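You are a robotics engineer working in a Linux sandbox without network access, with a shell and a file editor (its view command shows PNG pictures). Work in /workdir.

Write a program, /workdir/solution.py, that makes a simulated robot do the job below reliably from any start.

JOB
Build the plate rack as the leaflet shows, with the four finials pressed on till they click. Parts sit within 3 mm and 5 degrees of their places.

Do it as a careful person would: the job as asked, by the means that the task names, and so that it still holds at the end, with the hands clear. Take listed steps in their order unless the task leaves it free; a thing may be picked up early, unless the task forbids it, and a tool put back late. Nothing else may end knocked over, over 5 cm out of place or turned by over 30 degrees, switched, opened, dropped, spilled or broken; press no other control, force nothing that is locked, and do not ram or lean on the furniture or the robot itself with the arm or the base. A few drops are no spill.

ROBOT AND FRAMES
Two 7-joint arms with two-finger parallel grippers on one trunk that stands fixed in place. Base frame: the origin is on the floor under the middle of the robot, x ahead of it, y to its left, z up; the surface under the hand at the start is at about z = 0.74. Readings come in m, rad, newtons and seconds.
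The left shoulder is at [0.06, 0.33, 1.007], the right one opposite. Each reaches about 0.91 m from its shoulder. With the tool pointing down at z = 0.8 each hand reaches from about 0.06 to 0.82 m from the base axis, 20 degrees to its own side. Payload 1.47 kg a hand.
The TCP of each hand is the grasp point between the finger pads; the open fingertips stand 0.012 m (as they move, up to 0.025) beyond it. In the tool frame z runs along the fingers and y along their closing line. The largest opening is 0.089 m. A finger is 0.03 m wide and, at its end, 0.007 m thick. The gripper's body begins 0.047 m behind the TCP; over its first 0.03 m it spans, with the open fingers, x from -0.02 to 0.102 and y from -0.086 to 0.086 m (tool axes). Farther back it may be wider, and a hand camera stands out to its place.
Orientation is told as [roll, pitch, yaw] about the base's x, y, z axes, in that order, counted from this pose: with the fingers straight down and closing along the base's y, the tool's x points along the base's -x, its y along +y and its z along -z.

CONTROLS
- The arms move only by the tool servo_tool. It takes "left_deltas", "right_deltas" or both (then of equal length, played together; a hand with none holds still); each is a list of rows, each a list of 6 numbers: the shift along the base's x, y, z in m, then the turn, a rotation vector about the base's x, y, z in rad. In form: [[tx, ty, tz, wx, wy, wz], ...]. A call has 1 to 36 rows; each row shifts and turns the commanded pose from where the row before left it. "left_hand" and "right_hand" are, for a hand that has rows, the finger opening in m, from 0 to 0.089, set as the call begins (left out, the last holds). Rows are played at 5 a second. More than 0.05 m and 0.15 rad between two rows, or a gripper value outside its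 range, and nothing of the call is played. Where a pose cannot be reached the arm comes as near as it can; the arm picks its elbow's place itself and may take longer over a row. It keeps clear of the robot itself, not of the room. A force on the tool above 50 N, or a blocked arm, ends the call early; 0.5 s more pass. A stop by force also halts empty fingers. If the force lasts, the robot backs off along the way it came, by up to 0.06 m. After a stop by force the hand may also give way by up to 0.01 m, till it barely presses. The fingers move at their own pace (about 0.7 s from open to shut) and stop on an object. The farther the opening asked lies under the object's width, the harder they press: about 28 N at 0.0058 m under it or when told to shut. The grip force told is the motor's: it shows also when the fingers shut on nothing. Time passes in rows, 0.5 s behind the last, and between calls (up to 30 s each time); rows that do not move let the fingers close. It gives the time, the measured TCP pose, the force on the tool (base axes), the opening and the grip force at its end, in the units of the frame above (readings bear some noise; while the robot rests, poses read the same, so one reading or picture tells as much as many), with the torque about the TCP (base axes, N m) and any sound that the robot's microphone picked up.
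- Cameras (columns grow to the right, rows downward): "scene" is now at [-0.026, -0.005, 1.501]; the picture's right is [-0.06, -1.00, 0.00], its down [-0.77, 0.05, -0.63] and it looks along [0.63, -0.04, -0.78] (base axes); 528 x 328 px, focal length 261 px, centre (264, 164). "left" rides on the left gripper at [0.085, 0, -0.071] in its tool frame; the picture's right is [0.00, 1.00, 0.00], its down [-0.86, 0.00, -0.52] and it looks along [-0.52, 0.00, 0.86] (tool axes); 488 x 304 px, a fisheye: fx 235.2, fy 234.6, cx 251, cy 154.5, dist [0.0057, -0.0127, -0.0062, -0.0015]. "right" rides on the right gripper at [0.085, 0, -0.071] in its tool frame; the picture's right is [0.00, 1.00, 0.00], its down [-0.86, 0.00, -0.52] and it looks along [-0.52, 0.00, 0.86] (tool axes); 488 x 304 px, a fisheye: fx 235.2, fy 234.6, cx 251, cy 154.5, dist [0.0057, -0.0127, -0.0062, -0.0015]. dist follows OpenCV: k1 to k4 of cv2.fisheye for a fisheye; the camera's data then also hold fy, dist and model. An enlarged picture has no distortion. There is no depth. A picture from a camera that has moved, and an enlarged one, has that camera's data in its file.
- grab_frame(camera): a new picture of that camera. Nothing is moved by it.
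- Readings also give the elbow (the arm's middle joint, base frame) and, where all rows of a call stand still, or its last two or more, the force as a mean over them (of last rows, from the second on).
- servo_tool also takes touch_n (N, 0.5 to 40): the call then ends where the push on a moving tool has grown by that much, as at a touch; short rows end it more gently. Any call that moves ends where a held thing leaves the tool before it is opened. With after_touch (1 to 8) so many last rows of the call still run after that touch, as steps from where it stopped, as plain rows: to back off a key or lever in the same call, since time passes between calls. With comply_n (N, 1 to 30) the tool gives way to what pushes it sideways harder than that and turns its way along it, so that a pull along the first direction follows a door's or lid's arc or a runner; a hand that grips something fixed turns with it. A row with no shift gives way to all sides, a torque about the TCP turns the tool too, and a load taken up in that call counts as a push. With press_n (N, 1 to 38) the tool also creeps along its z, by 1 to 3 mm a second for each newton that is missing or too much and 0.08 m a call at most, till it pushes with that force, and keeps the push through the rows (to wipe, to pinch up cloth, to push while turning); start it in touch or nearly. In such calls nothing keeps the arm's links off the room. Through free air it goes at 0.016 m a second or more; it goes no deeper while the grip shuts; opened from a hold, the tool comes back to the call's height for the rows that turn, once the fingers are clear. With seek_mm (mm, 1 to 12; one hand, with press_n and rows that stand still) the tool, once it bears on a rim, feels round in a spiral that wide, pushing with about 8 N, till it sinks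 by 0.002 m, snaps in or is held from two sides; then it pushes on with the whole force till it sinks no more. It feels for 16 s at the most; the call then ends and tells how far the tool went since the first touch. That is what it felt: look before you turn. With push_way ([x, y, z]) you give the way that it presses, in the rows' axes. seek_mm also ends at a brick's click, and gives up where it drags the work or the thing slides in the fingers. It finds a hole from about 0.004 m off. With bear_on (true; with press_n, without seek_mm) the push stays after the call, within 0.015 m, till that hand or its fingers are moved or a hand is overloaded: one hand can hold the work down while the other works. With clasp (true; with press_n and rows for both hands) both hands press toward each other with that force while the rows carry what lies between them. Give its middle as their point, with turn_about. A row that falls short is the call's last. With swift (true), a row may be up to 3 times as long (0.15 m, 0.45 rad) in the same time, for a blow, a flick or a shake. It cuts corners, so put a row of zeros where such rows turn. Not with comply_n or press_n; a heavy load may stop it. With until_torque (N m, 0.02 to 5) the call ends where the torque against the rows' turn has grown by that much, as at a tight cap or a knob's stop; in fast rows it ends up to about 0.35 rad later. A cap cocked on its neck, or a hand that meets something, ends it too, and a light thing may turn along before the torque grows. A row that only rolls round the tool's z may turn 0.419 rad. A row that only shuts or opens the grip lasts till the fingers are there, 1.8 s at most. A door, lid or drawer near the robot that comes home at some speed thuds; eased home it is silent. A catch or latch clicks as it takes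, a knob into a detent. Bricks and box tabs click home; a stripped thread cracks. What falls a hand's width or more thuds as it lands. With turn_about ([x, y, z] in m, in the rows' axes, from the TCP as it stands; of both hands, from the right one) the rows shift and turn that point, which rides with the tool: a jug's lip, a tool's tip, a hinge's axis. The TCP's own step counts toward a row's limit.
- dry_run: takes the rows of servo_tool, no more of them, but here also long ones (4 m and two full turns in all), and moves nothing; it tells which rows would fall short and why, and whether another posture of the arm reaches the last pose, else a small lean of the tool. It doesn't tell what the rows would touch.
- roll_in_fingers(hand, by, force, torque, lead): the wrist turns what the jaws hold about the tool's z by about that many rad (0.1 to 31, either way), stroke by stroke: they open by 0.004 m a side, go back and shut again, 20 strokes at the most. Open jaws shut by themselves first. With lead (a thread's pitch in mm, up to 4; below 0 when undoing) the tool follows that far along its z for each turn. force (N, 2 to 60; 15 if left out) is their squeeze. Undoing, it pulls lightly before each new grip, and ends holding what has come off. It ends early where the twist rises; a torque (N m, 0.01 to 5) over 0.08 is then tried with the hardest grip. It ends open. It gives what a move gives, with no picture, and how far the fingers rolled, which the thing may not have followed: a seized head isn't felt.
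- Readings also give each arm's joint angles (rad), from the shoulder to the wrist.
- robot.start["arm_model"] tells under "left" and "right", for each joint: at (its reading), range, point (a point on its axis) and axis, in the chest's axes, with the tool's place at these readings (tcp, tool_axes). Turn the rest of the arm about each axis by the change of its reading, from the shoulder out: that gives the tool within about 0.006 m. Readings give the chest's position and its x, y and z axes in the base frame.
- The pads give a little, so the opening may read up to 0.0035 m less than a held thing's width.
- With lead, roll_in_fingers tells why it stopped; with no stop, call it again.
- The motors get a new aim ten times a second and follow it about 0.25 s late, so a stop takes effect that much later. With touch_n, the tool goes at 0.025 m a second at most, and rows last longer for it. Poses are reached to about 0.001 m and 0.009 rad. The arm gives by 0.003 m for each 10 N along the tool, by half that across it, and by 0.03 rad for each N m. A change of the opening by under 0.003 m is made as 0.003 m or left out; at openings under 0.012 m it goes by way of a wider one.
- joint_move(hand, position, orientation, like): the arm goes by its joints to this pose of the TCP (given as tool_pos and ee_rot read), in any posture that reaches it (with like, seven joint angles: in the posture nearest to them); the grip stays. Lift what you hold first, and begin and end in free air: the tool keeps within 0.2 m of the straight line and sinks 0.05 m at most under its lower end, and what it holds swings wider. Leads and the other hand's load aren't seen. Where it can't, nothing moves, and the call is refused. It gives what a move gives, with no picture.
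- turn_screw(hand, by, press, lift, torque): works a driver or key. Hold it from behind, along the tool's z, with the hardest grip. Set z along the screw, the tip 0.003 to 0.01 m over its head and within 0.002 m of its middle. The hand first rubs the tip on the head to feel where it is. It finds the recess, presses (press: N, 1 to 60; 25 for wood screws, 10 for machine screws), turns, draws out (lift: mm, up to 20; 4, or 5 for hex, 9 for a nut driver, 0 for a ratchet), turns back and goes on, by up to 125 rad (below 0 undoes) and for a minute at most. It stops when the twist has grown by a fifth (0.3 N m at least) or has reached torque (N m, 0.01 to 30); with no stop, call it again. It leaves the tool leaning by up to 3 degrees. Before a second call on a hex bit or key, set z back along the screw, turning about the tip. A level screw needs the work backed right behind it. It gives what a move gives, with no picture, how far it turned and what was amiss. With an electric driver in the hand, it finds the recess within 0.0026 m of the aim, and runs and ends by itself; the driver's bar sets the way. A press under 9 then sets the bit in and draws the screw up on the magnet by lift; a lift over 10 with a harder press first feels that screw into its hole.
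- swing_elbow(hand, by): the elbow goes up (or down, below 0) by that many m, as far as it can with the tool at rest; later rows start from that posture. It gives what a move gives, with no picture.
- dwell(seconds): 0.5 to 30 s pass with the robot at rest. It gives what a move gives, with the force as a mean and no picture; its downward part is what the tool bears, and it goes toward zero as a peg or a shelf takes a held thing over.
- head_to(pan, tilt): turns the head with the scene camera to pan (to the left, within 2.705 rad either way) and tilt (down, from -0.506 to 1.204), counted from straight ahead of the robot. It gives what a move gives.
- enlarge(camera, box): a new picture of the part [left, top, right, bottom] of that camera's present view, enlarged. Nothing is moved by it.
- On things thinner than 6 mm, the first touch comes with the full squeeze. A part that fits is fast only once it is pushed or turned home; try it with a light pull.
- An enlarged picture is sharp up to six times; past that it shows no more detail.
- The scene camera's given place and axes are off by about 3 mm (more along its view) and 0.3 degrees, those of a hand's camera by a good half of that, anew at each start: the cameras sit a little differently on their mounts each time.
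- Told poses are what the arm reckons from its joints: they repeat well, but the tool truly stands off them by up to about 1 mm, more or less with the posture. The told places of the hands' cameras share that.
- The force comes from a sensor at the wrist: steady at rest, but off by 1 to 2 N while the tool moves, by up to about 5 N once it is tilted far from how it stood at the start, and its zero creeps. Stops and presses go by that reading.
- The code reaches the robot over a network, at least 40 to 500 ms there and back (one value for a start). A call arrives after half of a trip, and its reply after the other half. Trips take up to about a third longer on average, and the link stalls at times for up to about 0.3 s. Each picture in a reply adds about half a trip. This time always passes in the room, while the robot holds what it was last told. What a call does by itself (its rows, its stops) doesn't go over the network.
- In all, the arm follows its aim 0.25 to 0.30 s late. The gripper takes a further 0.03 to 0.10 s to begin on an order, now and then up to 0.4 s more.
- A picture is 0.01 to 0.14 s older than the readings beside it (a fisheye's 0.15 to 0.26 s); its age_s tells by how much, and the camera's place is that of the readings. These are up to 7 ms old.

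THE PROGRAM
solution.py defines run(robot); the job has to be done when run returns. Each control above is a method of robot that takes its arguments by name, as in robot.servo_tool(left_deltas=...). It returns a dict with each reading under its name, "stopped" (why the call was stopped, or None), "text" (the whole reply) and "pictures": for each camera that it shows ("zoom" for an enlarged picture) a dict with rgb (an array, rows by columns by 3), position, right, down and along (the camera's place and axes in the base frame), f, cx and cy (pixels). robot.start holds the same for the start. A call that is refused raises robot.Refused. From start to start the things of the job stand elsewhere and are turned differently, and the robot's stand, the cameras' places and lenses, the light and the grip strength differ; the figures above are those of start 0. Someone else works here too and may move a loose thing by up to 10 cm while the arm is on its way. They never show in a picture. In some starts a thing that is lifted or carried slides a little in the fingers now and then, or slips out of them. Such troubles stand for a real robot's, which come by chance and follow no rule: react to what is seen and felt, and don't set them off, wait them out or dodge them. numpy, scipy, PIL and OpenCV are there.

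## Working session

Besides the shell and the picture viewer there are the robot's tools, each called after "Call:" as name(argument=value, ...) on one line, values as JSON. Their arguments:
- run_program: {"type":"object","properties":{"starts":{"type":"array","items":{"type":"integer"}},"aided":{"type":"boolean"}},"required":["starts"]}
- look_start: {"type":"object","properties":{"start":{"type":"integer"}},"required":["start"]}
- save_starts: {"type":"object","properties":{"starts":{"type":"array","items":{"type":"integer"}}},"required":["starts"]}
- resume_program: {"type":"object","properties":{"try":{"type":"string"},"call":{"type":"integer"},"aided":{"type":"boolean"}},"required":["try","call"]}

Start 0 reads:
time: 0.0
left_tool_pos: [0.3355, 0.6204, 0.9902]
left_ee_rot: [0.0, 0.0, 0.0]
left_ft_force: [0.0, 0.0, 0.0]
left_wrist_torque: [0.0, 0.0, 0.0]
left_opening: 0.0888
left_finger_force: 0.1
left_joint angles: [-0.75, -0.246, -0.056, 2.231, -0.014, 1.157, 2.344]
left_elbow: [0.0429, 0.318, 1.3039]
right_tool_pos: [0.423, -0.188, 1.0286]
right_ee_rot: [0.0, 0.0, 0.0]
right_ft_force: [0.0, 0.0, 0.0]
right_wrist_torque: [0.0, 0.0, 0.0]
right_opening: 0.0888
right_finger_force: 0.1
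right_joint angles: [1.417, -0.501, -0.855, 2.154, -0.382, 1.349, -2.428]
right_elbow: [0.082, -0.445, 1.2799]
chest position: [0.0, 0.0001, 1.0071]
chest axes: [[1.0, 0.0004, 0.0], [-0.0004, 1.0, 0.0], [0.0, 0.0, 1.0]]
head pan, tilt: [-0.065, 0.887]
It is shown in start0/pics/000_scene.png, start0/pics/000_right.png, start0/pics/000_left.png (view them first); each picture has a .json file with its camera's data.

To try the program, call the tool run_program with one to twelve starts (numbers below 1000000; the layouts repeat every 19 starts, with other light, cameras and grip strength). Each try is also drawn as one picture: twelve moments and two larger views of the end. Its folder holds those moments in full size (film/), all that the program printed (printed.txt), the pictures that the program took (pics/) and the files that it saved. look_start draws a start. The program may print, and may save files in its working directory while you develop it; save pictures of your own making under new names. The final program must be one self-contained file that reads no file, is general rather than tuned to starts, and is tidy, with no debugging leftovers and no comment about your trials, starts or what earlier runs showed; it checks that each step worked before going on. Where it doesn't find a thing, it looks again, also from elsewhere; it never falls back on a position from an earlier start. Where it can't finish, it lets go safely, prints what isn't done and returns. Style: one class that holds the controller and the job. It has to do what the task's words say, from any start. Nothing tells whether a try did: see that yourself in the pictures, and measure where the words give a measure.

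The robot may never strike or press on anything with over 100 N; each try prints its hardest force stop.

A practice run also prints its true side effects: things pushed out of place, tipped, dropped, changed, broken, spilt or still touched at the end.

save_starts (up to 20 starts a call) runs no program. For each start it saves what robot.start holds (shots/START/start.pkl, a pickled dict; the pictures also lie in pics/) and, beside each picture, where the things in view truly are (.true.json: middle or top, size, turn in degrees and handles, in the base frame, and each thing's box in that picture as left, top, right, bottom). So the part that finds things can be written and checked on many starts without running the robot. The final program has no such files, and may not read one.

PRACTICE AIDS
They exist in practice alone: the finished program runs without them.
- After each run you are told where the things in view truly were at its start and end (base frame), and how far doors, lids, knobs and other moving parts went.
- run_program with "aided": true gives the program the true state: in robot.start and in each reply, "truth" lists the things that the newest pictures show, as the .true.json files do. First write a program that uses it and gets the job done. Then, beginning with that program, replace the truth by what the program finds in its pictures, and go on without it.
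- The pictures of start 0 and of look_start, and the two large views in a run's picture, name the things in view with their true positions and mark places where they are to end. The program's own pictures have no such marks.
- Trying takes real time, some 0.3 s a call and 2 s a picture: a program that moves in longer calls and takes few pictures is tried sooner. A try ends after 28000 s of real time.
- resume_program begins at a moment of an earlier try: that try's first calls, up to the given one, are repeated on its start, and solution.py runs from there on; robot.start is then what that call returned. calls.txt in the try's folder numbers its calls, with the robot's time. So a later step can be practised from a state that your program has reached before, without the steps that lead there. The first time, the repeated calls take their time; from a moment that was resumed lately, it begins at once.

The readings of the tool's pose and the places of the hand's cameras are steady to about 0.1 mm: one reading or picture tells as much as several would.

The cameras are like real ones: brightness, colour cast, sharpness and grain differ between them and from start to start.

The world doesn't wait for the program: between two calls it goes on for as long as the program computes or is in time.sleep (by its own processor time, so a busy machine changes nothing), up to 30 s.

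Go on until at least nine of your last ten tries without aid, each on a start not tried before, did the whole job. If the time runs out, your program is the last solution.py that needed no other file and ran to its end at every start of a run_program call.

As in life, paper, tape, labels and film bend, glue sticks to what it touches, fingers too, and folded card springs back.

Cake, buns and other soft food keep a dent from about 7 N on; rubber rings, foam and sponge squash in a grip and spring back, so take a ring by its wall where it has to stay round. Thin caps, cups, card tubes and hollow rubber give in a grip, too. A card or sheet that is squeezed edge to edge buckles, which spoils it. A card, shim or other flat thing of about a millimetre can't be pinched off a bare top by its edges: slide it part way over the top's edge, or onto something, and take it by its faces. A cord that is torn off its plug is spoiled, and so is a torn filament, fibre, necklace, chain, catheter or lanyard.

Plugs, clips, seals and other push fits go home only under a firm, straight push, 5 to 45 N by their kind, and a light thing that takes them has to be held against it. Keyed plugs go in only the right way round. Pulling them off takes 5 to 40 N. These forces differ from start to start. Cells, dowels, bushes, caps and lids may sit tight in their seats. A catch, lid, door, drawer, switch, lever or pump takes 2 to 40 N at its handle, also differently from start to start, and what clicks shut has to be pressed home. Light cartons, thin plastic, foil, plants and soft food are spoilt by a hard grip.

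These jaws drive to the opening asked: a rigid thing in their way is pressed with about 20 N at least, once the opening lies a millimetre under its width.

```bash
cd /workdir; ls -laR . | head -50; cat start0/pics/*.json; nproc; free -g; python3 -c "import cv2, scipy, numpy; print(cv2.__version__, scipy.__version__, numpy.__version__)"; pip list 2>/dev/null
```

```text
.:
total 16
drwxr-xr-x  4 agent agent 4096 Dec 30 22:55 .
drwxr-xr-x 22 root  root  4096 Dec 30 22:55 ..
drwxr-xr-x  2 agent agent 4096 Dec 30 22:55 pics
drwxr-xr-x  3 agent agent 4096 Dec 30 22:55 start0

./pics:
total 8
drwxr-xr-x 2 agent agent 4096 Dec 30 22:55 .
drwxr-xr-x 4 agent agent 4096 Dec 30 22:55 ..

./start0:
total 12
drwxr-xr-x 3 agent agent 4096 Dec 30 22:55 .
drwxr-xr-x 4 agent agent 4096 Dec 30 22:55 ..
drwxr-xr-x 2 agent agent 4096 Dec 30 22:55 pics

./start0/pics:
total 724
drwxr-xr-x 2 agent agent   4096 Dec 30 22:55 .
drwxr-xr-x 3 agent agent   4096 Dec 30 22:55 ..
-rw-r--r-- 1 agent agent    272 Jan  1  1970 000_left.json
-rw-r--r-- 1 agent agent 209005 Jan  1  1970 000_left.png
-rw-r--r-- 1 agent agent    276 Jan  1  1970 000_right.json
-rw-r--r-- 1 agent agent 235894 Jan  1  1970 000_right.png
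-rw-r--r-- 1 agent agent    197 Jan  1  1970 000_scene.json
-rw-r--r-- 1 agent agent 267796 Jan  1  1970 000_scene.png
{"position": [0.2506, 0.6196, 1.0618], "right": [0.0009, 1.0, 0.0002], "down": [0.856, -0.0008, 0.5168], "along": [0.5168, -0.0003, -0.856], "f": 235.2, "cx": 251.0, "cy": 154.5, "fy": 234.6, "dist": [0.0057, -0.0127, -0.0062, -0.0015], "model": "fisheye", "age_s": 0.181}{"position": [0.3371, -0.1876, 1.0985], "right": [0.0007, 1.0, -0.0005], "down": [0.8561, -0.0003, 0.5168], "along": [0.5168, -0.0008, -0.8561], "f": 235.2, "cx": 251.0, "cy": 154.5, "fy": 234.6, "dist": [0.0057, -0.0127, -0.0062, -0.0015], "model": "fisheye", "age_s": 0.203}{"position": [-0.026, -0.005, 1.501], "right": [-0.0649, -0.9979, 0.0], "down": [-0.7736, 0.0503, -0.6317], "along": [0.6304, -0.041, -0.7752], "f": 260.7, "cx": 264.0, "cy": 164.0, "age_s": 0.039}2
               total        used        free      shared  buff/cache   available
Mem:               3           0           3           0           0           3
Swap:              0           0           0
4.12.0 1.16.1 2.3.5
```

View /workdir/start0/pics/000_scene.png

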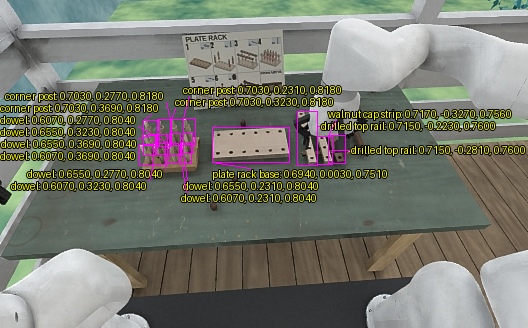

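View /workdir/start0/pics/000_right.png

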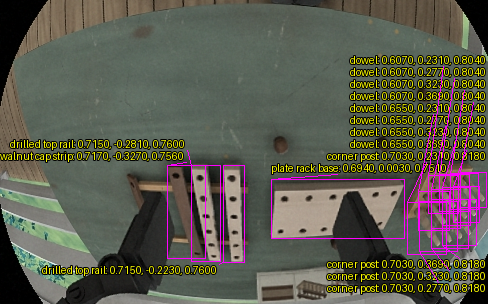

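View /workdir/start0/pics/000_left.png

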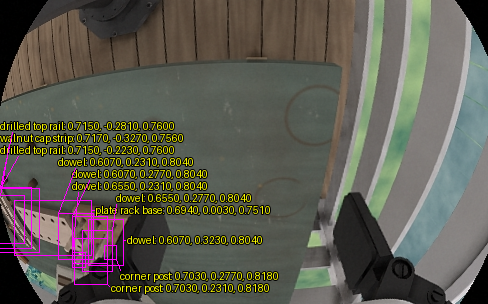

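Call:
save_starts(starts=[0,1,2,3,4,5,6,7,8,9,10,11,12,13,14,15,16,17,18])

```text
shots/0: start.pkl, pics/000_scene.true.json, pics/000_right.true.json, pics/000_left.true.json
shots/1: start.pkl, pics/000_scene.true.json, pics/000_right.true.json, pics/000_left.true.json
shots/2: start.pkl, pics/000_scene.true.json, pics/000_right.true.json, pics/000_left.true.json
shots/3: start.pkl, pics/000_scene.true.json, pics/000_right.true.json, pics/000_left.true.json
shots/4: start.pkl, pics/000_scene.true.json, pics/000_right.true.json, pics/000_left.true.json
shots/5: start.pkl, pics/000_scene.true.json, pics/000_right.true.json, pics/000_left.true.json
shots/6: start.pkl, pics/000_scene.true.json, pics/000_right.true.json, pics/000_left.true.json
shots/7: start.pkl, pics/000_scene.true.json, pics/000_right.true.json, pics/000_left.true.json
shots/8: start.pkl, pics/000_scene.true.json, pics/000_right.true.json, pics/000_left.true.json
shots/9: start.pkl, pics/000_scene.true.json, pics/000_right.true.json, pics/000_left.true.json
shots/10: start.pkl, pics/000_scene.true.json, pics/000_right.true.json, pics/000_left.true.json
shots/11: start.pkl, pics/000_scene.true.json, pics/000_right.true.json, pics/000_left.true.json
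shots/12: start.pkl, pics/000_scene.true.json, pics/000_right.true.json, pics/000_left.true.json
shots/13: start.pkl, pics/000_scene.true.json, pics/000_right.true.json, pics/000_left.true.json
shots/14: start.pkl, pics/000_scene.true.json, pics/000_right.true.json, pics/000_left.true.json
shots/15: start.pkl, pics/000_scene.true.json, pics/000_right.true.json, pics/000_left.true.json
shots/16: start.pkl, pics/000_scene.true.json, pics/000_right.true.json, pics/000_left.true.json
shots/17: start.pkl, pics/000_scene.true.json, pics/000_right.true.json, pics/000_left.true.json
shots/18: start.pkl, pics/000_scene.true.json, pics/000_right.true.json, pics/000_left.true.json
```

```bash
cd /workdir; find . -type f | head -40; cat shots/0/pics/*scene*.true.json
```

```text
./shots/3/start.pkl
./shots/3/pics/000_scene.png
./shots/3/pics/000_left.json
./shots/3/pics/000_left.png
./shots/3/pics/000_scene.json
./shots/3/pics/000_scene.true.json
./shots/3/pics/000_right.true.json
./shots/3/pics/000_right.png
./shots/3/pics/000_left.true.json
./shots/3/pics/000_right.json
./shots/8/start.pkl
./shots/8/pics/000_scene.png
./shots/8/pics/000_left.json
./shots/8/pics/000_left.png
./shots/8/pics/000_scene.json
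./shots/8/pics/000_scene.true.json
./shots/8/pics/000_right.true.json
./shots/8/pics/000_right.png
./shots/8/pics/000_left.true.json
./shots/8/pics/000_right.json
./shots/5/start.pkl
./shots/5/pics/000_scene.png
./shots/5/pics/000_left.json
./shots/5/pics/000_left.png
./shots/5/pics/000_scene.json
./shots/5/pics/000_scene.true.json
./shots/5/pics/000_right.true.json
./shots/5/pics/000_right.png
./shots/5/pics/000_left.true.json
./shots/5/pics/000_right.json
./shots/17/start.pkl
./shots/17/pics/000_scene.png
./shots/17/pics/000_left.json
./shots/17/pics/000_left.png
./shots/17/pics/000_scene.json
./shots/17/pics/000_scene.true.json
./shots/17/pics/000_right.true.json
./shots/17/pics/000_right.png
./shots/17/pics/000_left.true.json
./shots/17/pics/000_right.json
{"time_s": 0.0, "things": [{"name": "plate rack base", "centre": [0.694, 0.003, 0.751], "size": [0.29, 0.144, 0.022], "yaw": -89.0, "tilt": 0, "foot_top_z": [0.74, 0.762], "box": [212, 127, 289, 162]}, {"name": "corner post", "centre": [0.703, 0.369, 0.818], "size": [0.024, 0.024, 0.132], "yaw": -90.0, "tilt": 0, "foot_top_z": [0.752, 0.884], "box": [143, 120, 159, 145]}, {"name": "corner post", "centre": [0.703, 0.323, 0.818], "size": [0.024, 0.024, 0.132], "yaw": -90.0, "tilt": 0, "foot_top_z": [0.752, 0.884], "box": [157, 119, 171, 146]}, {"name": "corner post", "centre": [0.703, 0.277, 0.818], "size": [0.024, 0.024, 0.132], "yaw": -90.0, "tilt": 0, "foot_top_z": [0.752, 0.884], "box": [170, 119, 183, 145]}, {"name": "corner post", "centre": [0.703, 0.231, 0.818], "size": [0.024, 0.024, 0.132], "yaw": -90.0, "tilt": 0, "foot_top_z": [0.752, 0.884], "box": [183, 118, 195, 144]}, {"name": "dowel", "centre": [0.655, 0.369, 0.804], "size": [0.013, 0.013, 0.115], "yaw": -90.0, "tilt": 0, "foot_top_z": [0.746, 0.861],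 "box": [143, 134, 155, 155]}, {"name": "dowel", "centre": [0.655, 0.323, 0.804], "size": [0.013, 0.013, 0.115], "yaw": -90.0, "tilt": 0, "foot_top_z": [0.746, 0.861], "box": [156, 134, 167, 154]}, {"name": "dowel", "centre": [0.655, 0.277, 0.804], "size": [0.013, 0.013, 0.115], "yaw": -90.0, "tilt": 0, "foot_top_z": [0.746, 0.861], "box": [169, 133, 180, 154]}, {"name": "dowel", "centre": [0.655, 0.231, 0.804], "size": [0.013, 0.013, 0.115], "yaw": -90.0, "tilt": 0, "foot_top_z": [0.746, 0.861], "box": [183, 132, 192, 153]}, {"name": "dowel", "centre": [0.607, 0.369, 0.804], "size": [0.013, 0.013, 0.115], "yaw": -90.0, "tilt": 0, "foot_top_z": [0.746, 0.861], "box": [139, 144, 153, 165]}, {"name": "dowel", "centre": [0.607, 0.323, 0.804], "size": [0.013, 0.013, 0.115], "yaw": -90.0, "tilt": 0, "foot_top_z": [0.746, 0.861], "box": [153, 143, 165, 164]}, {"name": "dowel", "centre": [0.607, 0.277, 0.804], "size": [0.013, 0.013, 0.115], "yaw": -90.0, "tilt": 0, "foot_top_z": [0.746, 0.861], "box": [167, 143, 178, 163]}, {"name": "dowel", "centre": [0.607, 0.231, 0.804], "size": [0.013, 0.013, 0.115], "yaw": -90.0, "tilt": 0, "foot_top_z": [0.746, 0.861], "box": [181, 142, 191, 163]}, {"name": "drilled top rail", "centre": [0.715, -0.223, 0.76], "size": [0.29, 0.028, 0.016], "yaw": 0.0, "tilt": 0, "foot_top_z": [0.752, 0.768], "box": [297, 111, 317, 165]}, {"name": "walnut cap strip", "centre": [0.717, -0.327, 0.756], "size": [0.29, 0.028, 0.008], "yaw": 1.0, "tilt": 0, "foot_top_z": [0.752, 0.76], "box": [328, 135, 345, 163]}, {"name": "drilled top rail", "centre": [0.715, -0.281, 0.76], "size": [0.29, 0.028, 0.016], "yaw": 0.0, "tilt": 0, "foot_top_z": [0.752, 0.768], "box": [317, 136, 332, 164]}]}
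```

```bash
cd /workdir; cat > show.py <<'E'
import json,pickle,numpy as np
for s in range(19):
    T={}
    for c in ['scene','left','right']:
        for t in json.load(open(f'shots/{s}/pics/000_{c}.true.json'))['things']:
            T[(t['name'],tuple(t['centre']))]=t
    st=pickle.load(open(f'shots/{s}/start.pkl','rb'))
    print('== start',s, st['left_tool_pos'],st['right_tool_pos'], st['chest position'] if 'chest position' in st else '')
    from collections import defaultdict
    D=defaultdict(list)
    for k,t in T.items(): D[t['name']].append(t)
    for n,l in D.items():
        if n in('dowel','corner post'):
            c=np.array([t['centre'] for t in l]); print('  ',n,len(l),l[0]['size'],l[0]['foot_top_z'],l[0]['yaw'],c.min(0),c.max(0))
        else:
            for t in l: print('  ',n,t['centre'],t['size'],t['yaw'],t['tilt'],t['foot_top_z'],{k:v for k,v in t.items() if k not in('name','centre','size','yaw','tilt','foot_top_z','box')})
st=pickle.load(open('shots/0/start.pkl','rb'))
for k,v in st.items():
    if k!='pictures': print(k,v)
print({k:(v if k!='rgb' else v.shape) for k,v in st['pictures']['left'].items()})
E
python3 show.py
python3 - <<'E'
from PIL import Image
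for g in range(2):
    W=Image.new('RGB',(528*3,328*4))
    for i in range(10):
        s=g*10+i
        if s<19: W.paste(Image.open(f'/workdir/shots/{s}/pics/000_scene.png'),((i%3)*528,(i//3)*328))
    W.save(f'/workdir/m{g}.png')
E
```

```text
== start 0 [0.3355, 0.6204, 0.9902] [0.423, -0.188, 1.0286] [0.0, 0.0001, 1.0071]
   plate rack base [0.694, 0.003, 0.751] [0.29, 0.144, 0.022] -89.0 0 [0.74, 0.762] {}
   corner post 4 [0.024, 0.024, 0.132] [0.752, 0.884] -90.0 [0.703 0.231 0.818] [0.703 0.369 0.818]
   dowel 8 [0.013, 0.013, 0.115] [0.746, 0.861] -90.0 [0.607 0.231 0.804] [0.655 0.369 0.804]
   drilled top rail [0.715, -0.223, 0.76] [0.29, 0.028, 0.016] 0.0 0 [0.752, 0.768] {}
   drilled top rail [0.715, -0.281, 0.76] [0.29, 0.028, 0.016] 0.0 0 [0.752, 0.768] {}
   walnut cap strip [0.717, -0.327, 0.756] [0.29, 0.028, 0.008] 1.0 0 [0.752, 0.76] {}
== start 1 [0.4862, 0.4202, 1.0432] [0.4628, -0.0171, 1.0545] [-0.0001, -0.0001, 1.007]
   plate rack base [0.724, 0.144, 0.751] [0.29, 0.144, 0.022] 93.0 0 [0.74, 0.762] {}
   corner post 4 [0.024, 0.024, 0.132] [0.752, 0.884] -90.0 [0.703 0.381 0.818] [0.703 0.519 0.818]
   dowel 8 [0.013, 0.013, 0.115] [0.746, 0.861] -90.0 [0.607 0.381 0.804] [0.655 0.519 0.804]
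   drilled top rail [0.737, -0.091, 0.76] [0.29, 0.028, 0.016] -170.0 0 [0.752, 0.768] {}
   drilled top rail [0.646, -0.311, 0.748] [0.29, 0.028, 0.016] 174.0 0 [0.74, 0.756] {}
   walnut cap strip [0.751, -0.187, 0.756] [0.29, 0.028, 0.008] 4.0 0 [0.752, 0.76] {}
== start 2 [0.3495, 0.6079, 1.0236] [0.4304, -0.1691, 1.0192] [0.0002, -0.0001, 1.0069]
   plate rack base [0.664, -0.046, 0.751] [0.29, 0.144, 0.022] 83.0 0 [0.74, 0.762] {}
   corner post 4 [0.024, 0.024, 0.132] [0.752, 0.884] -90.0 [0.603 0.181 0.818] [0.603 0.319 0.818]
   dowel 8 [0.013, 0.013, 0.115] [0.746, 0.861] -90.0 [0.507 0.181 0.804] [0.555 0.319 0.804]
   drilled top rail [0.417, -0.236, 0.748] [0.29, 0.028, 0.016] 81.0 0 [0.74, 0.756] {}
   drilled top rail [0.615, -0.331, 0.76] [0.29, 0.028, 0.016] 0.0 0 [0.752, 0.768] {}
   walnut cap strip [0.615, -0.389, 0.756] [0.29, 0.028, 0.008] 0.0 0 [0.752, 0.76] {}
== start 3 [0.4144, 0.2064, 1.0604] [0.4572, -0.1784, 0.9965] [-0.0, -0.0001, 1.0071]
   plate rack base [0.591, -0.078, 0.751] [0.29, 0.144, 0.022] 90.0 0 [0.74, 0.762] {}
   corner post 4 [0.024, 0.024, 0.132] [0.752, 0.884] -90.0 [0.603 0.181 0.818] [0.603 0.319 0.818]
   dowel 8 [0.013, 0.013, 0.115] [0.746, 0.861] -90.0 [0.507 0.181 0.804] [0.555 0.319 0.804]
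   drilled top rail [0.615, -0.273, 0.76] [0.29, 0.028, 0.016] 0.0 0 [0.752, 0.768] {}
   drilled top rail [0.615, -0.331, 0.76] [0.29, 0.028, 0.016] 0.0 0 [0.752, 0.768] {}
   walnut cap strip [0.576, -0.395, 0.756] [0.29, 0.028, 0.008] 2.0 0 [0.752, 0.76] {}
== start 4 [0.4764, 0.3928, 0.9928] [0.4521, -0.0979, 1.0459] [0.0002, -0.0001, 1.007]
   plate rack base [0.689, 0.109, 0.751] [0.29, 0.144, 0.022] 88.0 0 [0.74, 0.762] {}
   corner post 4 [0.024, 0.024, 0.132] [0.752, 0.884] -90.0 [0.703 0.331 0.818] [0.703 0.469 0.818]
   dowel 8 [0.013, 0.013, 0.115] [0.746, 0.861] -90.0 [0.607 0.331 0.804] [0.655 0.469 0.804]
   drilled top rail [0.715, -0.123, 0.76] [0.29, 0.028, 0.016] 0.0 0 [0.752, 0.768] {}
   drilled top rail [0.674, -0.074, 0.748] [0.29, 0.028, 0.016] 1.0 0 [0.74, 0.756] {}
   walnut cap strip [0.815, -0.203, 0.755] [0.29, 0.028, 0.008] 11.0 5 [0.74, 0.771] {}
== start 5 [0.273, 0.6696, 1.0677] [0.4524, -0.0981, 1.0034] [0.0, 0.0001, 1.0072]
   plate rack base [0.69, 0.111, 0.751] [0.29, 0.144, 0.022] -78.0 0 [0.74, 0.762] {}
   corner post 4 [0.024, 0.024, 0.132] [0.752, 0.884] -90.0 [0.653 0.331 0.818] [0.653 0.469 0.818]
   dowel 8 [0.013, 0.013, 0.115] [0.746, 0.861] -90.0 [0.557 0.331 0.804] [0.605 0.469 0.804]
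   drilled top rail [0.665, -0.123, 0.76] [0.29, 0.028, 0.016] 0.0 0 [0.752, 0.768] {}
   drilled top rail [0.665, -0.181, 0.76] [0.29, 0.028, 0.016] 0.0 0 [0.752, 0.768] {}
   walnut cap strip [0.663, -0.234, 0.756] [0.29, 0.028, 0.008] 1.0 0 [0.752, 0.76] {}
== start 6 [0.442, 0.2995, 1.0023] [0.39, -0.033, 1.0636] [0.0, -0.0001, 1.0068]
   plate rack base [0.705, 0.132, 0.751] [0.29, 0.144, 0.022] -92.0 0 [0.74, 0.762] {}
   corner post 4 [0.024, 0.024, 0.132] [0.752, 0.884] -90.0 [0.603 0.331 0.818] [0.603 0.469 0.818]
   dowel 8 [0.013, 0.013, 0.115] [0.746, 0.861] -90.0 [0.507 0.331 0.804] [0.555 0.469 0.804]
   drilled top rail [0.552, -0.143, 0.76] [0.29, 0.028, 0.016] 173.0 0 [0.752, 0.768] {}
   drilled top rail [0.588, -0.375, 0.748] [0.29, 0.028, 0.016] -15.0 0 [0.74, 0.756] {}
   walnut cap strip [0.615, -0.239, 0.756] [0.29, 0.028, 0.008] 0.0 0 [0.752, 0.76] {}
== start 7 [0.3838, 0.2581, 1.092] [0.3872, -0.0586, 1.0529] [-0.0, -0.0, 1.007]
   plate rack base [0.6, 0.065, 0.751] [0.29, 0.144, 0.022] 94.0 0 [0.74, 0.762] {}
   corner post 4 [0.024, 0.024, 0.132] [0.752, 0.884] -90.0 [0.603 0.331 0.818] [0.603 0.469 0.818]
   dowel 8 [0.013, 0.013, 0.115] [0.746, 0.861] -90.0 [0.507 0.331 0.804] [0.555 0.469 0.804]
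   drilled top rail [0.615, -0.123, 0.76] [0.29, 0.028, 0.016] 0.0 0 [0.752, 0.768] {}
   drilled top rail [0.615, -0.181, 0.76] [0.29, 0.028, 0.016] 0.0 0 [0.752, 0.768] {}
   walnut cap strip [0.612, -0.242, 0.756] [0.29, 0.028, 0.008] 2.0 0 [0.752, 0.76] {}
== start 8 [0.4252, 0.1835, 1.0563] [0.4328, -0.1636, 1.0572] [0.0002, -0.0, 1.0071]
   plate rack base [0.634, 0.025, 0.751] [0.29, 0.144, 0.022] -96.0 0 [0.74, 0.762] {}
   corner post 4 [0.024, 0.024, 0.132] [0.752, 0.884] -90.0 [0.603 0.231 0.818] [0.603 0.369 0.818]
   dowel 8 [0.013, 0.013, 0.115] [0.746, 0.861] -90.0 [0.507 0.231 0.804] [0.555 0.369 0.804]
   drilled top rail [0.584, -0.216, 0.76] [0.29, 0.028, 0.016] -6.0 0 [0.752, 0.768] {}
   drilled top rail [0.615, -0.281, 0.76] [0.29, 0.028, 0.016] 0.0 0 [0.752, 0.768] {}
   walnut cap strip [0.612, -0.335, 0.756] [0.29, 0.028, 0.008] 3.0 0 [0.752, 0.76] {}
== start 9 [0.3006, 0.65, 1.081] [0.5323, -0.0705, 1.0277] [-0.0, 0.0001, 1.0071]
   plate rack base [0.751, 0.117, 0.751] [0.29, 0.144, 0.022] -88.0 0 [0.74, 0.762] {}
   corner post 4 [0.024, 0.024, 0.132] [0.752, 0.884] -90.0 [0.753 0.331 0.818] [0.753 0.469 0.818]
   dowel 8 [0.013, 0.013, 0.115] [0.746, 0.861] -90.0 [0.657 0.331 0.804] [0.705 0.469 0.804]
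   drilled top rail [0.781, -0.107, 0.76] [0.29, 0.028, 0.016] 167.0 0 [0.752, 0.768] {}
   drilled top rail [0.765, -0.181, 0.76] [0.29, 0.028, 0.016] 0.0 0 [0.752, 0.768] {}
   walnut cap strip [0.768, -0.247, 0.756] [0.29, 0.028, 0.008] -1.0 0 [0.752, 0.76] {}
== start 10 [0.5475, 0.3364, 0.9881] [0.3791, -0.0985, 1.0612] [0.0, 0.0002, 1.0072]
   plate rack base [0.703, 0.132, 0.751] [0.29, 0.144, 0.022] -77.0 0 [0.74, 0.762] {}
   corner post 4 [0.024, 0.024, 0.132] [0.752, 0.884] -90.0 [0.703 0.331 0.818] [0.703 0.469 0.818]
   dowel 8 [0.013, 0.013, 0.115] [0.746, 0.861] -90.0 [0.607 0.331 0.804] [0.655 0.469 0.804]
   drilled top rail [0.715, -0.123, 0.76] [0.29, 0.028, 0.016] 0.0 0 [0.752, 0.768] {}
   drilled top rail [0.635, -0.192, 0.76] [0.29, 0.028, 0.016] 180.0 0 [0.752, 0.768] {}
   walnut cap strip [0.715, -0.239, 0.756] [0.29, 0.028, 0.008] 0.0 0 [0.752, 0.76] {}
== start 11 [0.2538, 0.6806, 1.0917] [0.4625, 0.0054, 0.9884] [-0.0, 0.0001, 1.0068]
   plate rack base [0.714, 0.164, 0.751] [0.29, 0.144, 0.022] 93.0 0 [0.74, 0.762] {}
   corner post 4 [0.024, 0.024, 0.132] [0.752, 0.884] -90.0 [0.653 0.381 0.818] [0.653 0.519 0.818]
   dowel 8 [0.013, 0.013, 0.115] [0.746, 0.861] -90.0 [0.557 0.381 0.804] [0.605 0.519 0.804]
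   drilled top rail [0.665, -0.073, 0.76] [0.29, 0.028, 0.016] 0.0 0 [0.752, 0.768] {}
   drilled top rail [0.665, -0.131, 0.76] [0.29, 0.028, 0.016] 0.0 0 [0.752, 0.768] {}
   walnut cap strip [0.665, -0.189, 0.756] [0.29, 0.028, 0.008] 0.0 0 [0.752, 0.76] {}
== start 12 [0.3445, 0.6116, 1.0644] [0.4364, -0.1544, 1.0198] [0.0001, -0.0001, 1.007]
   plate rack base [0.707, -0.01, 0.751] [0.29, 0.144, 0.022] -69.0 0 [0.74, 0.762] {}
   corner post 4 [0.024, 0.024, 0.132] [0.752, 0.884] -90.0 [0.653 0.181 0.818] [0.653 0.319 0.818]
   dowel 8 [0.013, 0.013, 0.115] [0.746, 0.861] -90.0 [0.557 0.181 0.804] [0.605 0.319 0.804]
   drilled top rail [0.665, -0.273, 0.76] [0.29, 0.028, 0.016] 0.0 0 [0.752, 0.768] {}
   drilled top rail [0.665, -0.331, 0.76] [0.29, 0.028, 0.016] 0.0 0 [0.752, 0.768] {}
   walnut cap strip [0.668, -0.381, 0.756] [0.29, 0.028, 0.008] -3.0 0 [0.752, 0.76] {}
== start 13 [0.2702, 0.6706, 1.0298] [0.462, -0.0263, 1.0072] [0.0001, 0.0, 1.0068]
   plate rack base [0.62, 0.117, 0.751] [0.29, 0.144, 0.022] -87.0 0 [0.74, 0.762] {}
   corner post 4 [0.024, 0.024, 0.132] [0.752, 0.884] -90.0 [0.603 0.331 0.818] [0.603 0.469 0.818]
   dowel 8 [0.013, 0.013, 0.115] [0.746, 0.861] -90.0 [0.507 0.331 0.804] [0.555 0.469 0.804]
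   drilled top rail [0.593, -0.108, 0.76] [0.29, 0.028, 0.016] -165.0 0 [0.752, 0.768] {}
   drilled top rail [0.688, -0.187, 0.76] [0.29, 0.028, 0.016] 0.0 5 [0.74, 0.779] {}
   walnut cap strip [0.615, -0.239, 0.756] [0.29, 0.028, 0.008] 0.0 0 [0.752, 0.76] {}
== start 14 [0.3378, 0.6183, 1.0174] [0.4398, -0.1438, 1.0505] [-0.0, 0.0, 1.0069]
   plate rack base [0.729, -0.037, 0.751] [0.29, 0.144, 0.022] 78.0 0 [0.74, 0.762] {}
   corner post 4 [0.024, 0.024, 0.132] [0.752, 0.884] -90.0 [0.653 0.231 0.818] [0.653 0.369 0.818]
   dowel 8 [0.013, 0.013, 0.115] [0.746, 0.861] -90.0 [0.557 0.231 0.804] [0.605 0.369 0.804]
   drilled top rail [0.665, -0.223, 0.76] [0.29, 0.028, 0.016] 0.0 0 [0.752, 0.768] {}
   drilled top rail [0.665, -0.281, 0.76] [0.29, 0.028, 0.016] 0.0 0 [0.752, 0.768] {}
   walnut cap strip [0.667, -0.339, 0.756] [0.29, 0.028, 0.008] 4.0 0 [0.752, 0.76] {}
== start 15 [0.4335, 0.3745, 1.028] [0.4602, -0.0522, 1.0415] [0.0001, 0.0, 1.0071]
   plate rack base [0.62, 0.115, 0.751] [0.29, 0.144, 0.022] 92.0 0 [0.74, 0.762] {}
   corner post 4 [0.024, 0.024, 0.132] [0.752, 0.884] -90.0 [0.603 0.381 0.818] [0.603 0.519 0.818]
   dowel 8 [0.013, 0.013, 0.115] [0.746, 0.861] -90.0 [0.507 0.381 0.804] [0.555 0.519 0.804]
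   drilled top rail [0.615, -0.073, 0.76] [0.29, 0.028, 0.016] 0.0 0 [0.752, 0.768] {}
   drilled top rail [0.491, -0.131, 0.758] [0.29, 0.028, 0.016] -4.0 4 [0.74, 0.776] {}
   walnut cap strip [0.612, -0.195, 0.756] [0.29, 0.028, 0.008] 2.0 0 [0.752, 0.76] {}
== start 16 [0.4737, 0.4314, 1.0113] [0.3905, -0.0262, 1.0503] [0.0001, -0.0001, 1.007]
   plate rack base [0.683, 0.094, 0.751] [0.29, 0.144, 0.022] -88.0 0 [0.74, 0.762] {}
   corner post 4 [0.024, 0.024, 0.132] [0.752, 0.884] -90.0 [0.703 0.331 0.818] [0.703 0.469 0.818]
   dowel 8 [0.013, 0.013, 0.115] [0.746, 0.861] -90.0 [0.607 0.331 0.804] [0.655 0.469 0.804]
   drilled top rail [0.73, -0.144, 0.76] [0.29, 0.028, 0.016] 6.0 0 [0.752, 0.768] {}
   drilled top rail [0.527, -0.082, 0.748] [0.29, 0.028, 0.016] -89.0 0 [0.74, 0.756] {}
   walnut cap strip [0.754, -0.247, 0.756] [0.29, 0.028, 0.008] 0.0 0 [0.752, 0.76] {}
== start 17 [0.3381, 0.6183, 1.0192] [0.4382, -0.1498, 1.0494] [0.0, 0.0, 1.007]
   plate rack base [0.711, -0.004, 0.751] [0.29, 0.144, 0.022] 70.0 0 [0.74, 0.762] {}
   corner post 4 [0.024, 0.024, 0.132] [0.752, 0.884] -90.0 [0.653 0.231 0.818] [0.653 0.369 0.818]
   dowel 8 [0.013, 0.013, 0.115] [0.746, 0.861] -90.0 [0.557 0.231 0.804] [0.605 0.369 0.804]
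   drilled top rail [0.665, -0.223, 0.76] [0.29, 0.028, 0.016] 0.0 0 [0.752, 0.768] {}
   drilled top rail [0.665, -0.281, 0.76] [0.29, 0.028, 0.016] 0.0 0 [0.752, 0.768] {}
   walnut cap strip [0.664, -0.331, 0.756] [0.29, 0.028, 0.008] 1.0 0 [0.752, 0.76] {}
== start 18 [0.2913, 0.6567, 1.0409] [0.384, -0.0756, 1.0749] [0.0, 0.0001, 1.007]
   plate rack base [0.75, 0.108, 0.751] [0.29, 0.144, 0.022] -73.0 0 [0.74, 0.762] {}
   corner post 4 [0.024, 0.024, 0.132] [0.752, 0.884] -90.0 [0.703 0.331 0.818] [0.703 0.469 0.818]
   dowel 8 [0.013, 0.013, 0.115] [0.746, 0.861] -90.0 [0.607 0.331 0.804] [0.655 0.469 0.804]
   drilled top rail [0.661, -0.079, 0.754] [0.29, 0.028, 0.016] 2.0 27 [0.74, 0.767] {}
   drilled top rail [0.796, -0.18, 0.76] [0.29, 0.028, 0.016] -6.0 0 [0.752, 0.768] {}
   walnut cap strip [0.715, -0.239, 0.756] [0.29, 0.028, 0.008] 0.0 0 [0.752, 0.76] {}
stopped None
text time: 0.0
left_tool_pos: [0.3355, 0.6204, 0.9902]
left_ee_rot: [0.0, 0.0, 0.0]
left_ft_force: [0.0, 0.0, 0.0]
left_wrist_torque: [0.0, 0.0, 0.0]
left_opening: 0.0888
left_finger_force: 0.1
left_joint angles: [-0.75, -0.246, -0.056, 2.231, -0.014, 1.157, 2.344]
left_elbow: [0.0429, 0.318, 1.3039]
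right_tool_pos: [0.423, -0.188, 1.0286]
right_ee_rot: [0.0, 0.0, 0.0]
right_ft_force: [0.0, 0.0, 0.0]
right_wrist_torque: [0.0, 0.0, 0.0]
right_opening: 0.0888
right_finger_force: 0.1
right_joint angles: [1.417, -0.501, -0.855, 2.154, -0.382, 1.349, -2.428]
right_elbow: [0.082, -0.445, 1.2799]
chest position: [0.0, 0.0001, 1.0071]
chest axes: [[1.0, 0.0004, 0.0], [-0.0004, 1.0, 0.0], [0.0, 0.0, 1.0]]
head pan, tilt: [-0.065, 0.887]
time 0.0
left_tool_pos [0.3355, 0.6204, 0.9902]
left_ee_rot [0.0, 0.0, 0.0]
left_ft_force [0.0, 0.0, 0.0]
left_wrist_torque [0.0, 0.0, 0.0]
left_opening 0.0888
left_finger_force 0.1
left_joint angles [-0.75, -0.246, -0.056, 2.231, -0.014, 1.157, 2.344]
left_elbow [0.0429, 0.318, 1.3039]
right_tool_pos [0.423, -0.188, 1.0286]
right_ee_rot [0.0, 0.0, 0.0]
right_ft_force [0.0, 0.0, 0.0]
right_wrist_torque [0.0, 0.0, 0.0]
right_opening 0.0888
right_finger_force 0.1
right_joint angles [1.417, -0.501, -0.855, 2.154, -0.382, 1.349, -2.428]
right_elbow [0.082, -0.445, 1.2799]
chest position [0.0, 0.0001, 1.0071]
chest axes [[1.0, 0.0004, 0.0], [-0.0004, 1.0, 0.0], [0.0, 0.0, 1.0]]
head pan, tilt [-0.065, 0.887]
arm_model {'left': {'at': [-0.75084, -0.24592, -0.05533, 2.23036, -0.01466, 1.15646, 2.34328], 'range': [[-3.05433, 3.05433], [-2.02458, 2.05949], [-3.05433, 3.05433], [-0.05236, 3.15905], [-3.05433, 3.05433], [-1.65806, 3.10669], [-3.05433, 3.05433]], 'point': [[0.06, 0.33, 0.0], [0.06, 0.33, 0.0], [0.0079, 0.2813, 0.2842], [0.0431, 0.3182, 0.2969], [0.2828, 0.5659, 0.2301], [0.2828, 0.5659, 0.2301], [0.3358, 0.6204, 0.1331]], 'axis': [[0.0, 0.0, -1.0], [-0.6823, 0.7311, 0.0], [0.1779, 0.166, -0.9699], [-0.7204, 0.6935, -0.0134], [-0.6388, -0.6558, 0.4023], [-0.7163, 0.6978, 0.0], [-0.0002, -0.0002, 1.0]], 'slides': [False, False, False, False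, False, False, False], 'tcp': [0.3359, 0.6204, -0.0167], 'tool_axes': [[-1.0, -0.0002, -0.0002], [-0.0002, 1.0, 0.0002], [0.0002, 0.0002, -1.0]]}, 'right': {'at': [1.41651, -0.50126, -0.85539, 2.15426, -0.38153, 1.34879, -2.4274], 'range': [[-3.05433, 3.05433], [-2.02458, 2.05949], [-3.05433, 3.05433], [-0.05236, 3.15905], [-3.05433, 3.05433], [-1.65806, 3.10669], [-3.05433, 3.05433]], 'point': [[0.06, -0.33, 0.0], [0.06, -0.33, 0.0], [0.0384, -0.4691, 0.2569], [0.0822, -0.4454, 0.2735], [0.3654, -0.2379, 0.2683], [0.3654, -0.2379, 0.2683], [0.4229, -0.1881, 0.1713]], 'axis': [[0.0, 0.0, 1.0], [-0.9881, 0.1536, 0.0], [-0.0738, -0.4749, 0.877], [-0.5464, 0.7549, 0.3627], [0.737, 0.6391, -0.22], [-0.6553, 0.7554, -0.0004], [0.0004, -0.0002, -1.0]], 'slides': [False, False, False, False, False, False, False], 'tcp': [0.4229, -0.1881, 0.0215], 'tool_axes': [[-1.0, -0.0004, -0.0004], [-0.0004, 1.0, -0.0002], [0.0004, -0.0002, -1.0]]}}
{'position': array([0.2506, 0.6196, 1.0618]), 'right': array([9.e-04, 1.e+00, 2.e-04]), 'down': array([ 8.560e-01, -8.000e-04,  5.168e-01]), 'along': array([ 5.168e-01, -3.000e-04, -8.560e-01]), 'f': 235.2, 'cx': 251.0, 'cy': 154.5, 'fy': 234.6, 'dist': array([ 0.0057, -0.0127, -0.0062, -0.0015]), 'model': 'fisheye', 'age_s': 0.181, 'rgb': (304, 488, 3)}
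```

View /workdir/m0.png

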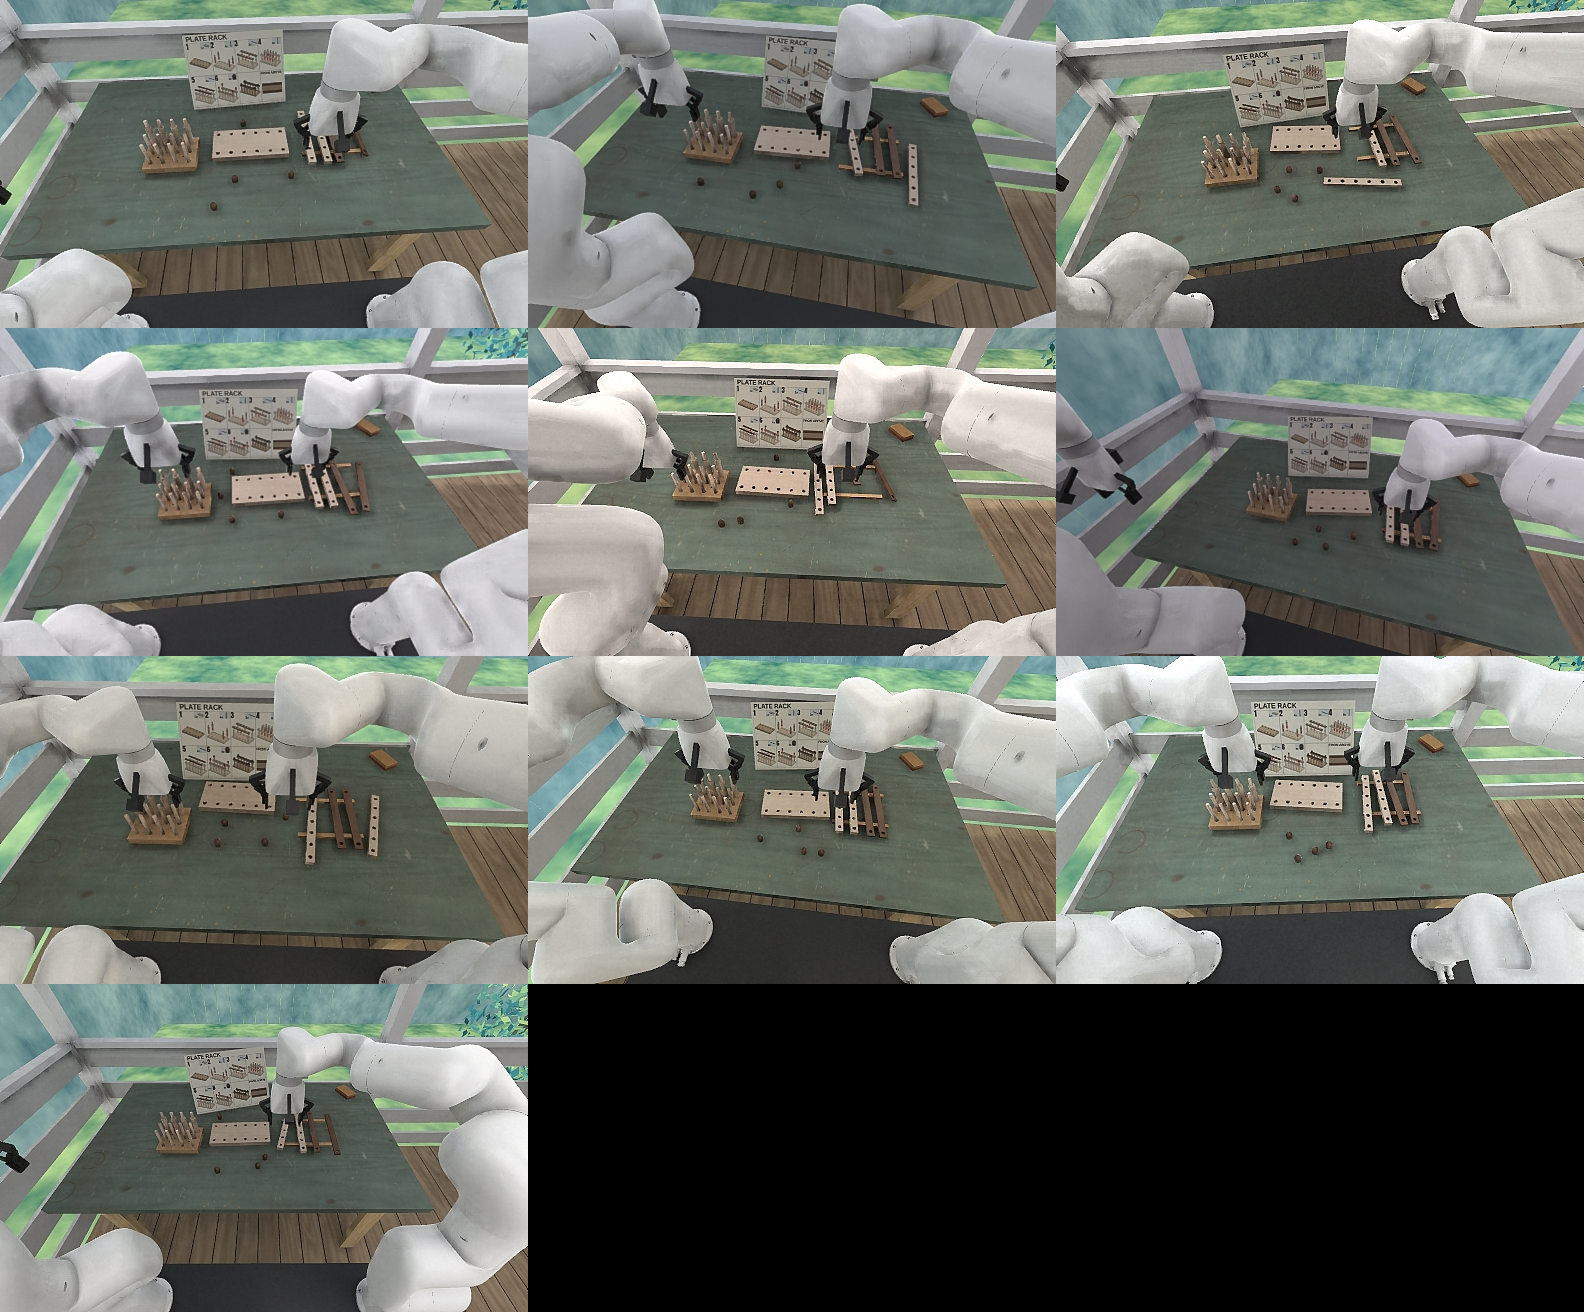

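View /workdir/m1.png

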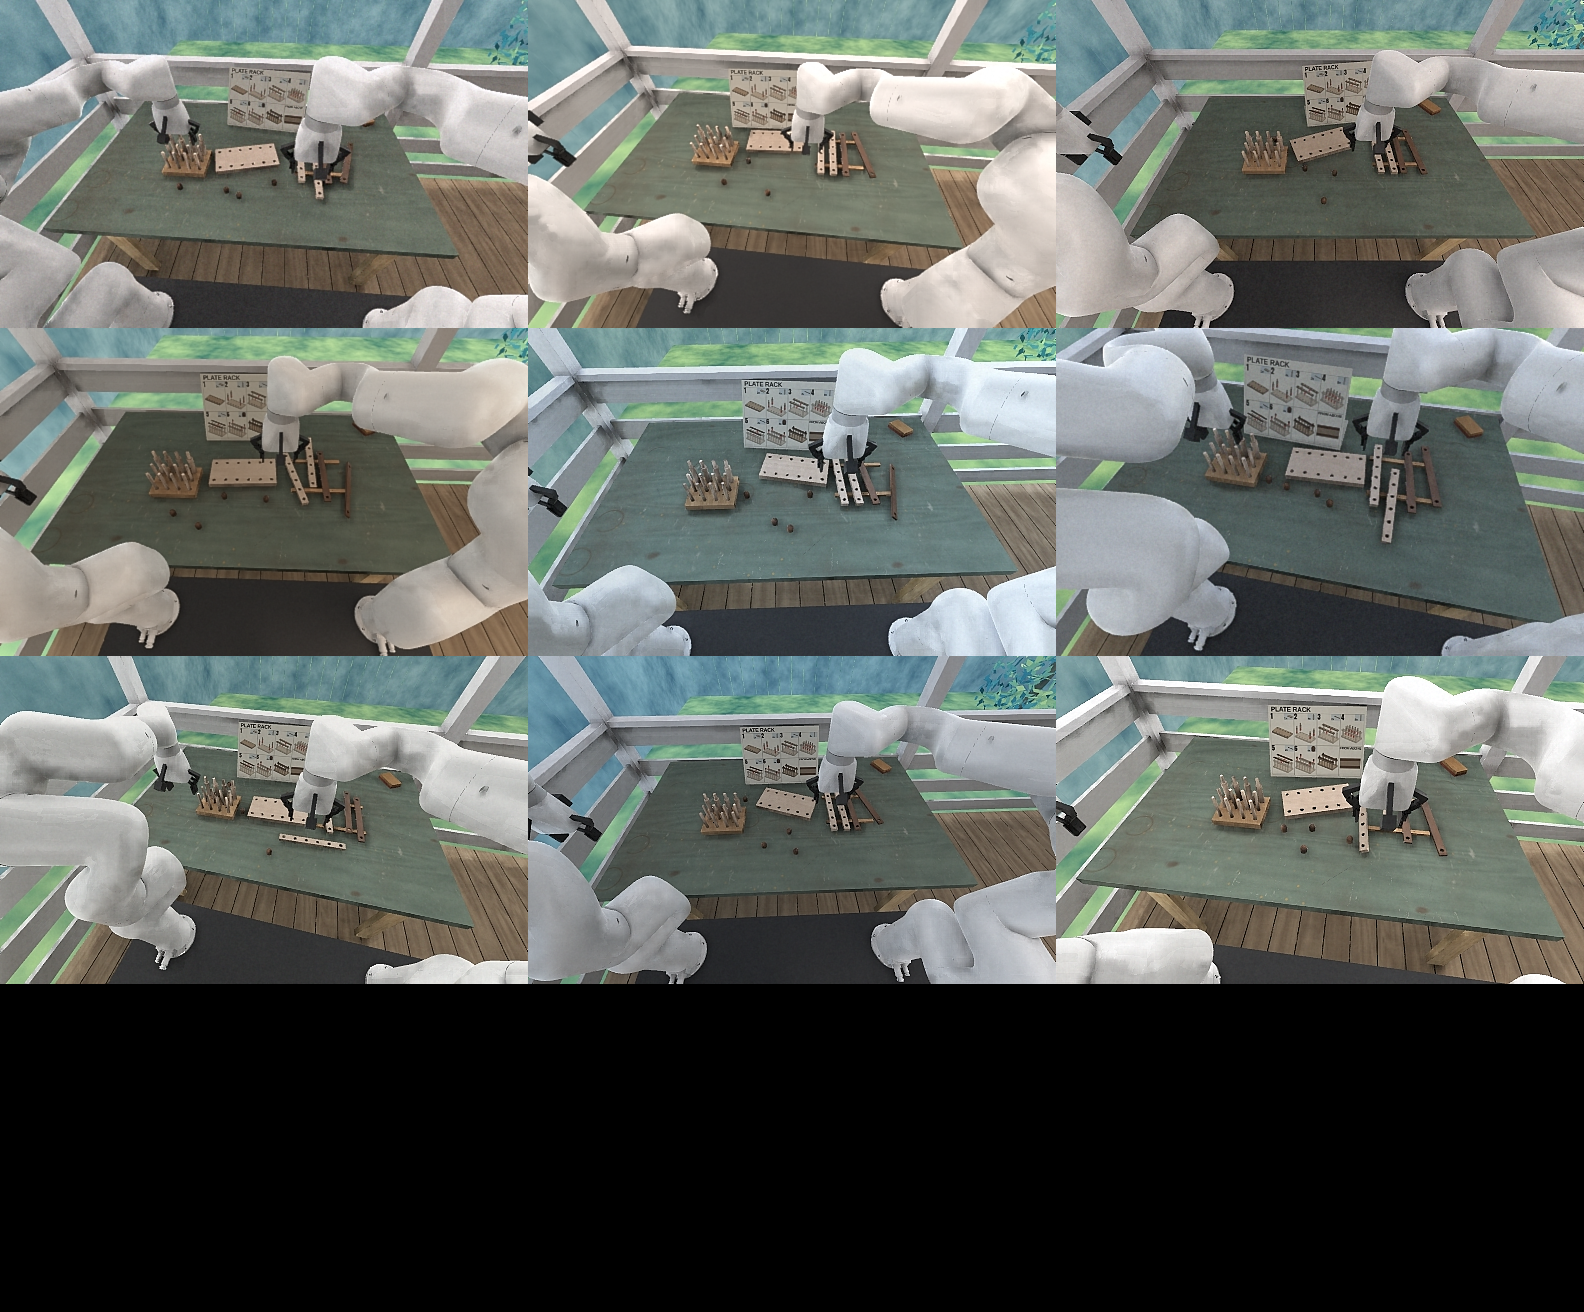

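```bash
cd /workdir; cat > solution.py <<'E'
import numpy as np, time
def run(robot):
    print([m for m in dir(robot) if not m.startswith('_')])
    print(robot.start.keys())
    t=robot.start.get('truth')
    if t: 
        for x in t: print(x)
    r=robot.enlarge(camera='scene',box=[178,25,292,115])
    print(r['text']); print({k:(v if k!='rgb' else v.shape) for k,v in r['pictures']['zoom'].items()})
    for b in ([183,35,235,72],[230,35,288,72],[186,70,238,110],[233,68,290,108],[135,110,205,178],[205,115,295,185]):
        r=robot.enlarge(camera='scene',box=b)
    r=robot.grab_frame(camera='right')
    print(r['text'], r.keys())
    r=robot.enlarge(camera='right',box=[130,150,260,280])
    print(r['text']); print({k:(v if k!='rgb' else v.shape) for k,v in r['pictures']['zoom'].items()})
    r=robot.enlarge(camera='right',box=[260,125,300,160])
    print(r['text']); print({k:(v if k!='rgb' else v.shape) for k,v in r['pictures']['zoom'].items()})
    r=robot.servo_tool(right_deltas=[[0,-0.04,0,0,0,0]]*5)
    print(r['text'], r.keys(), r['pictures'].keys())
E
```

```text
(no output)
```

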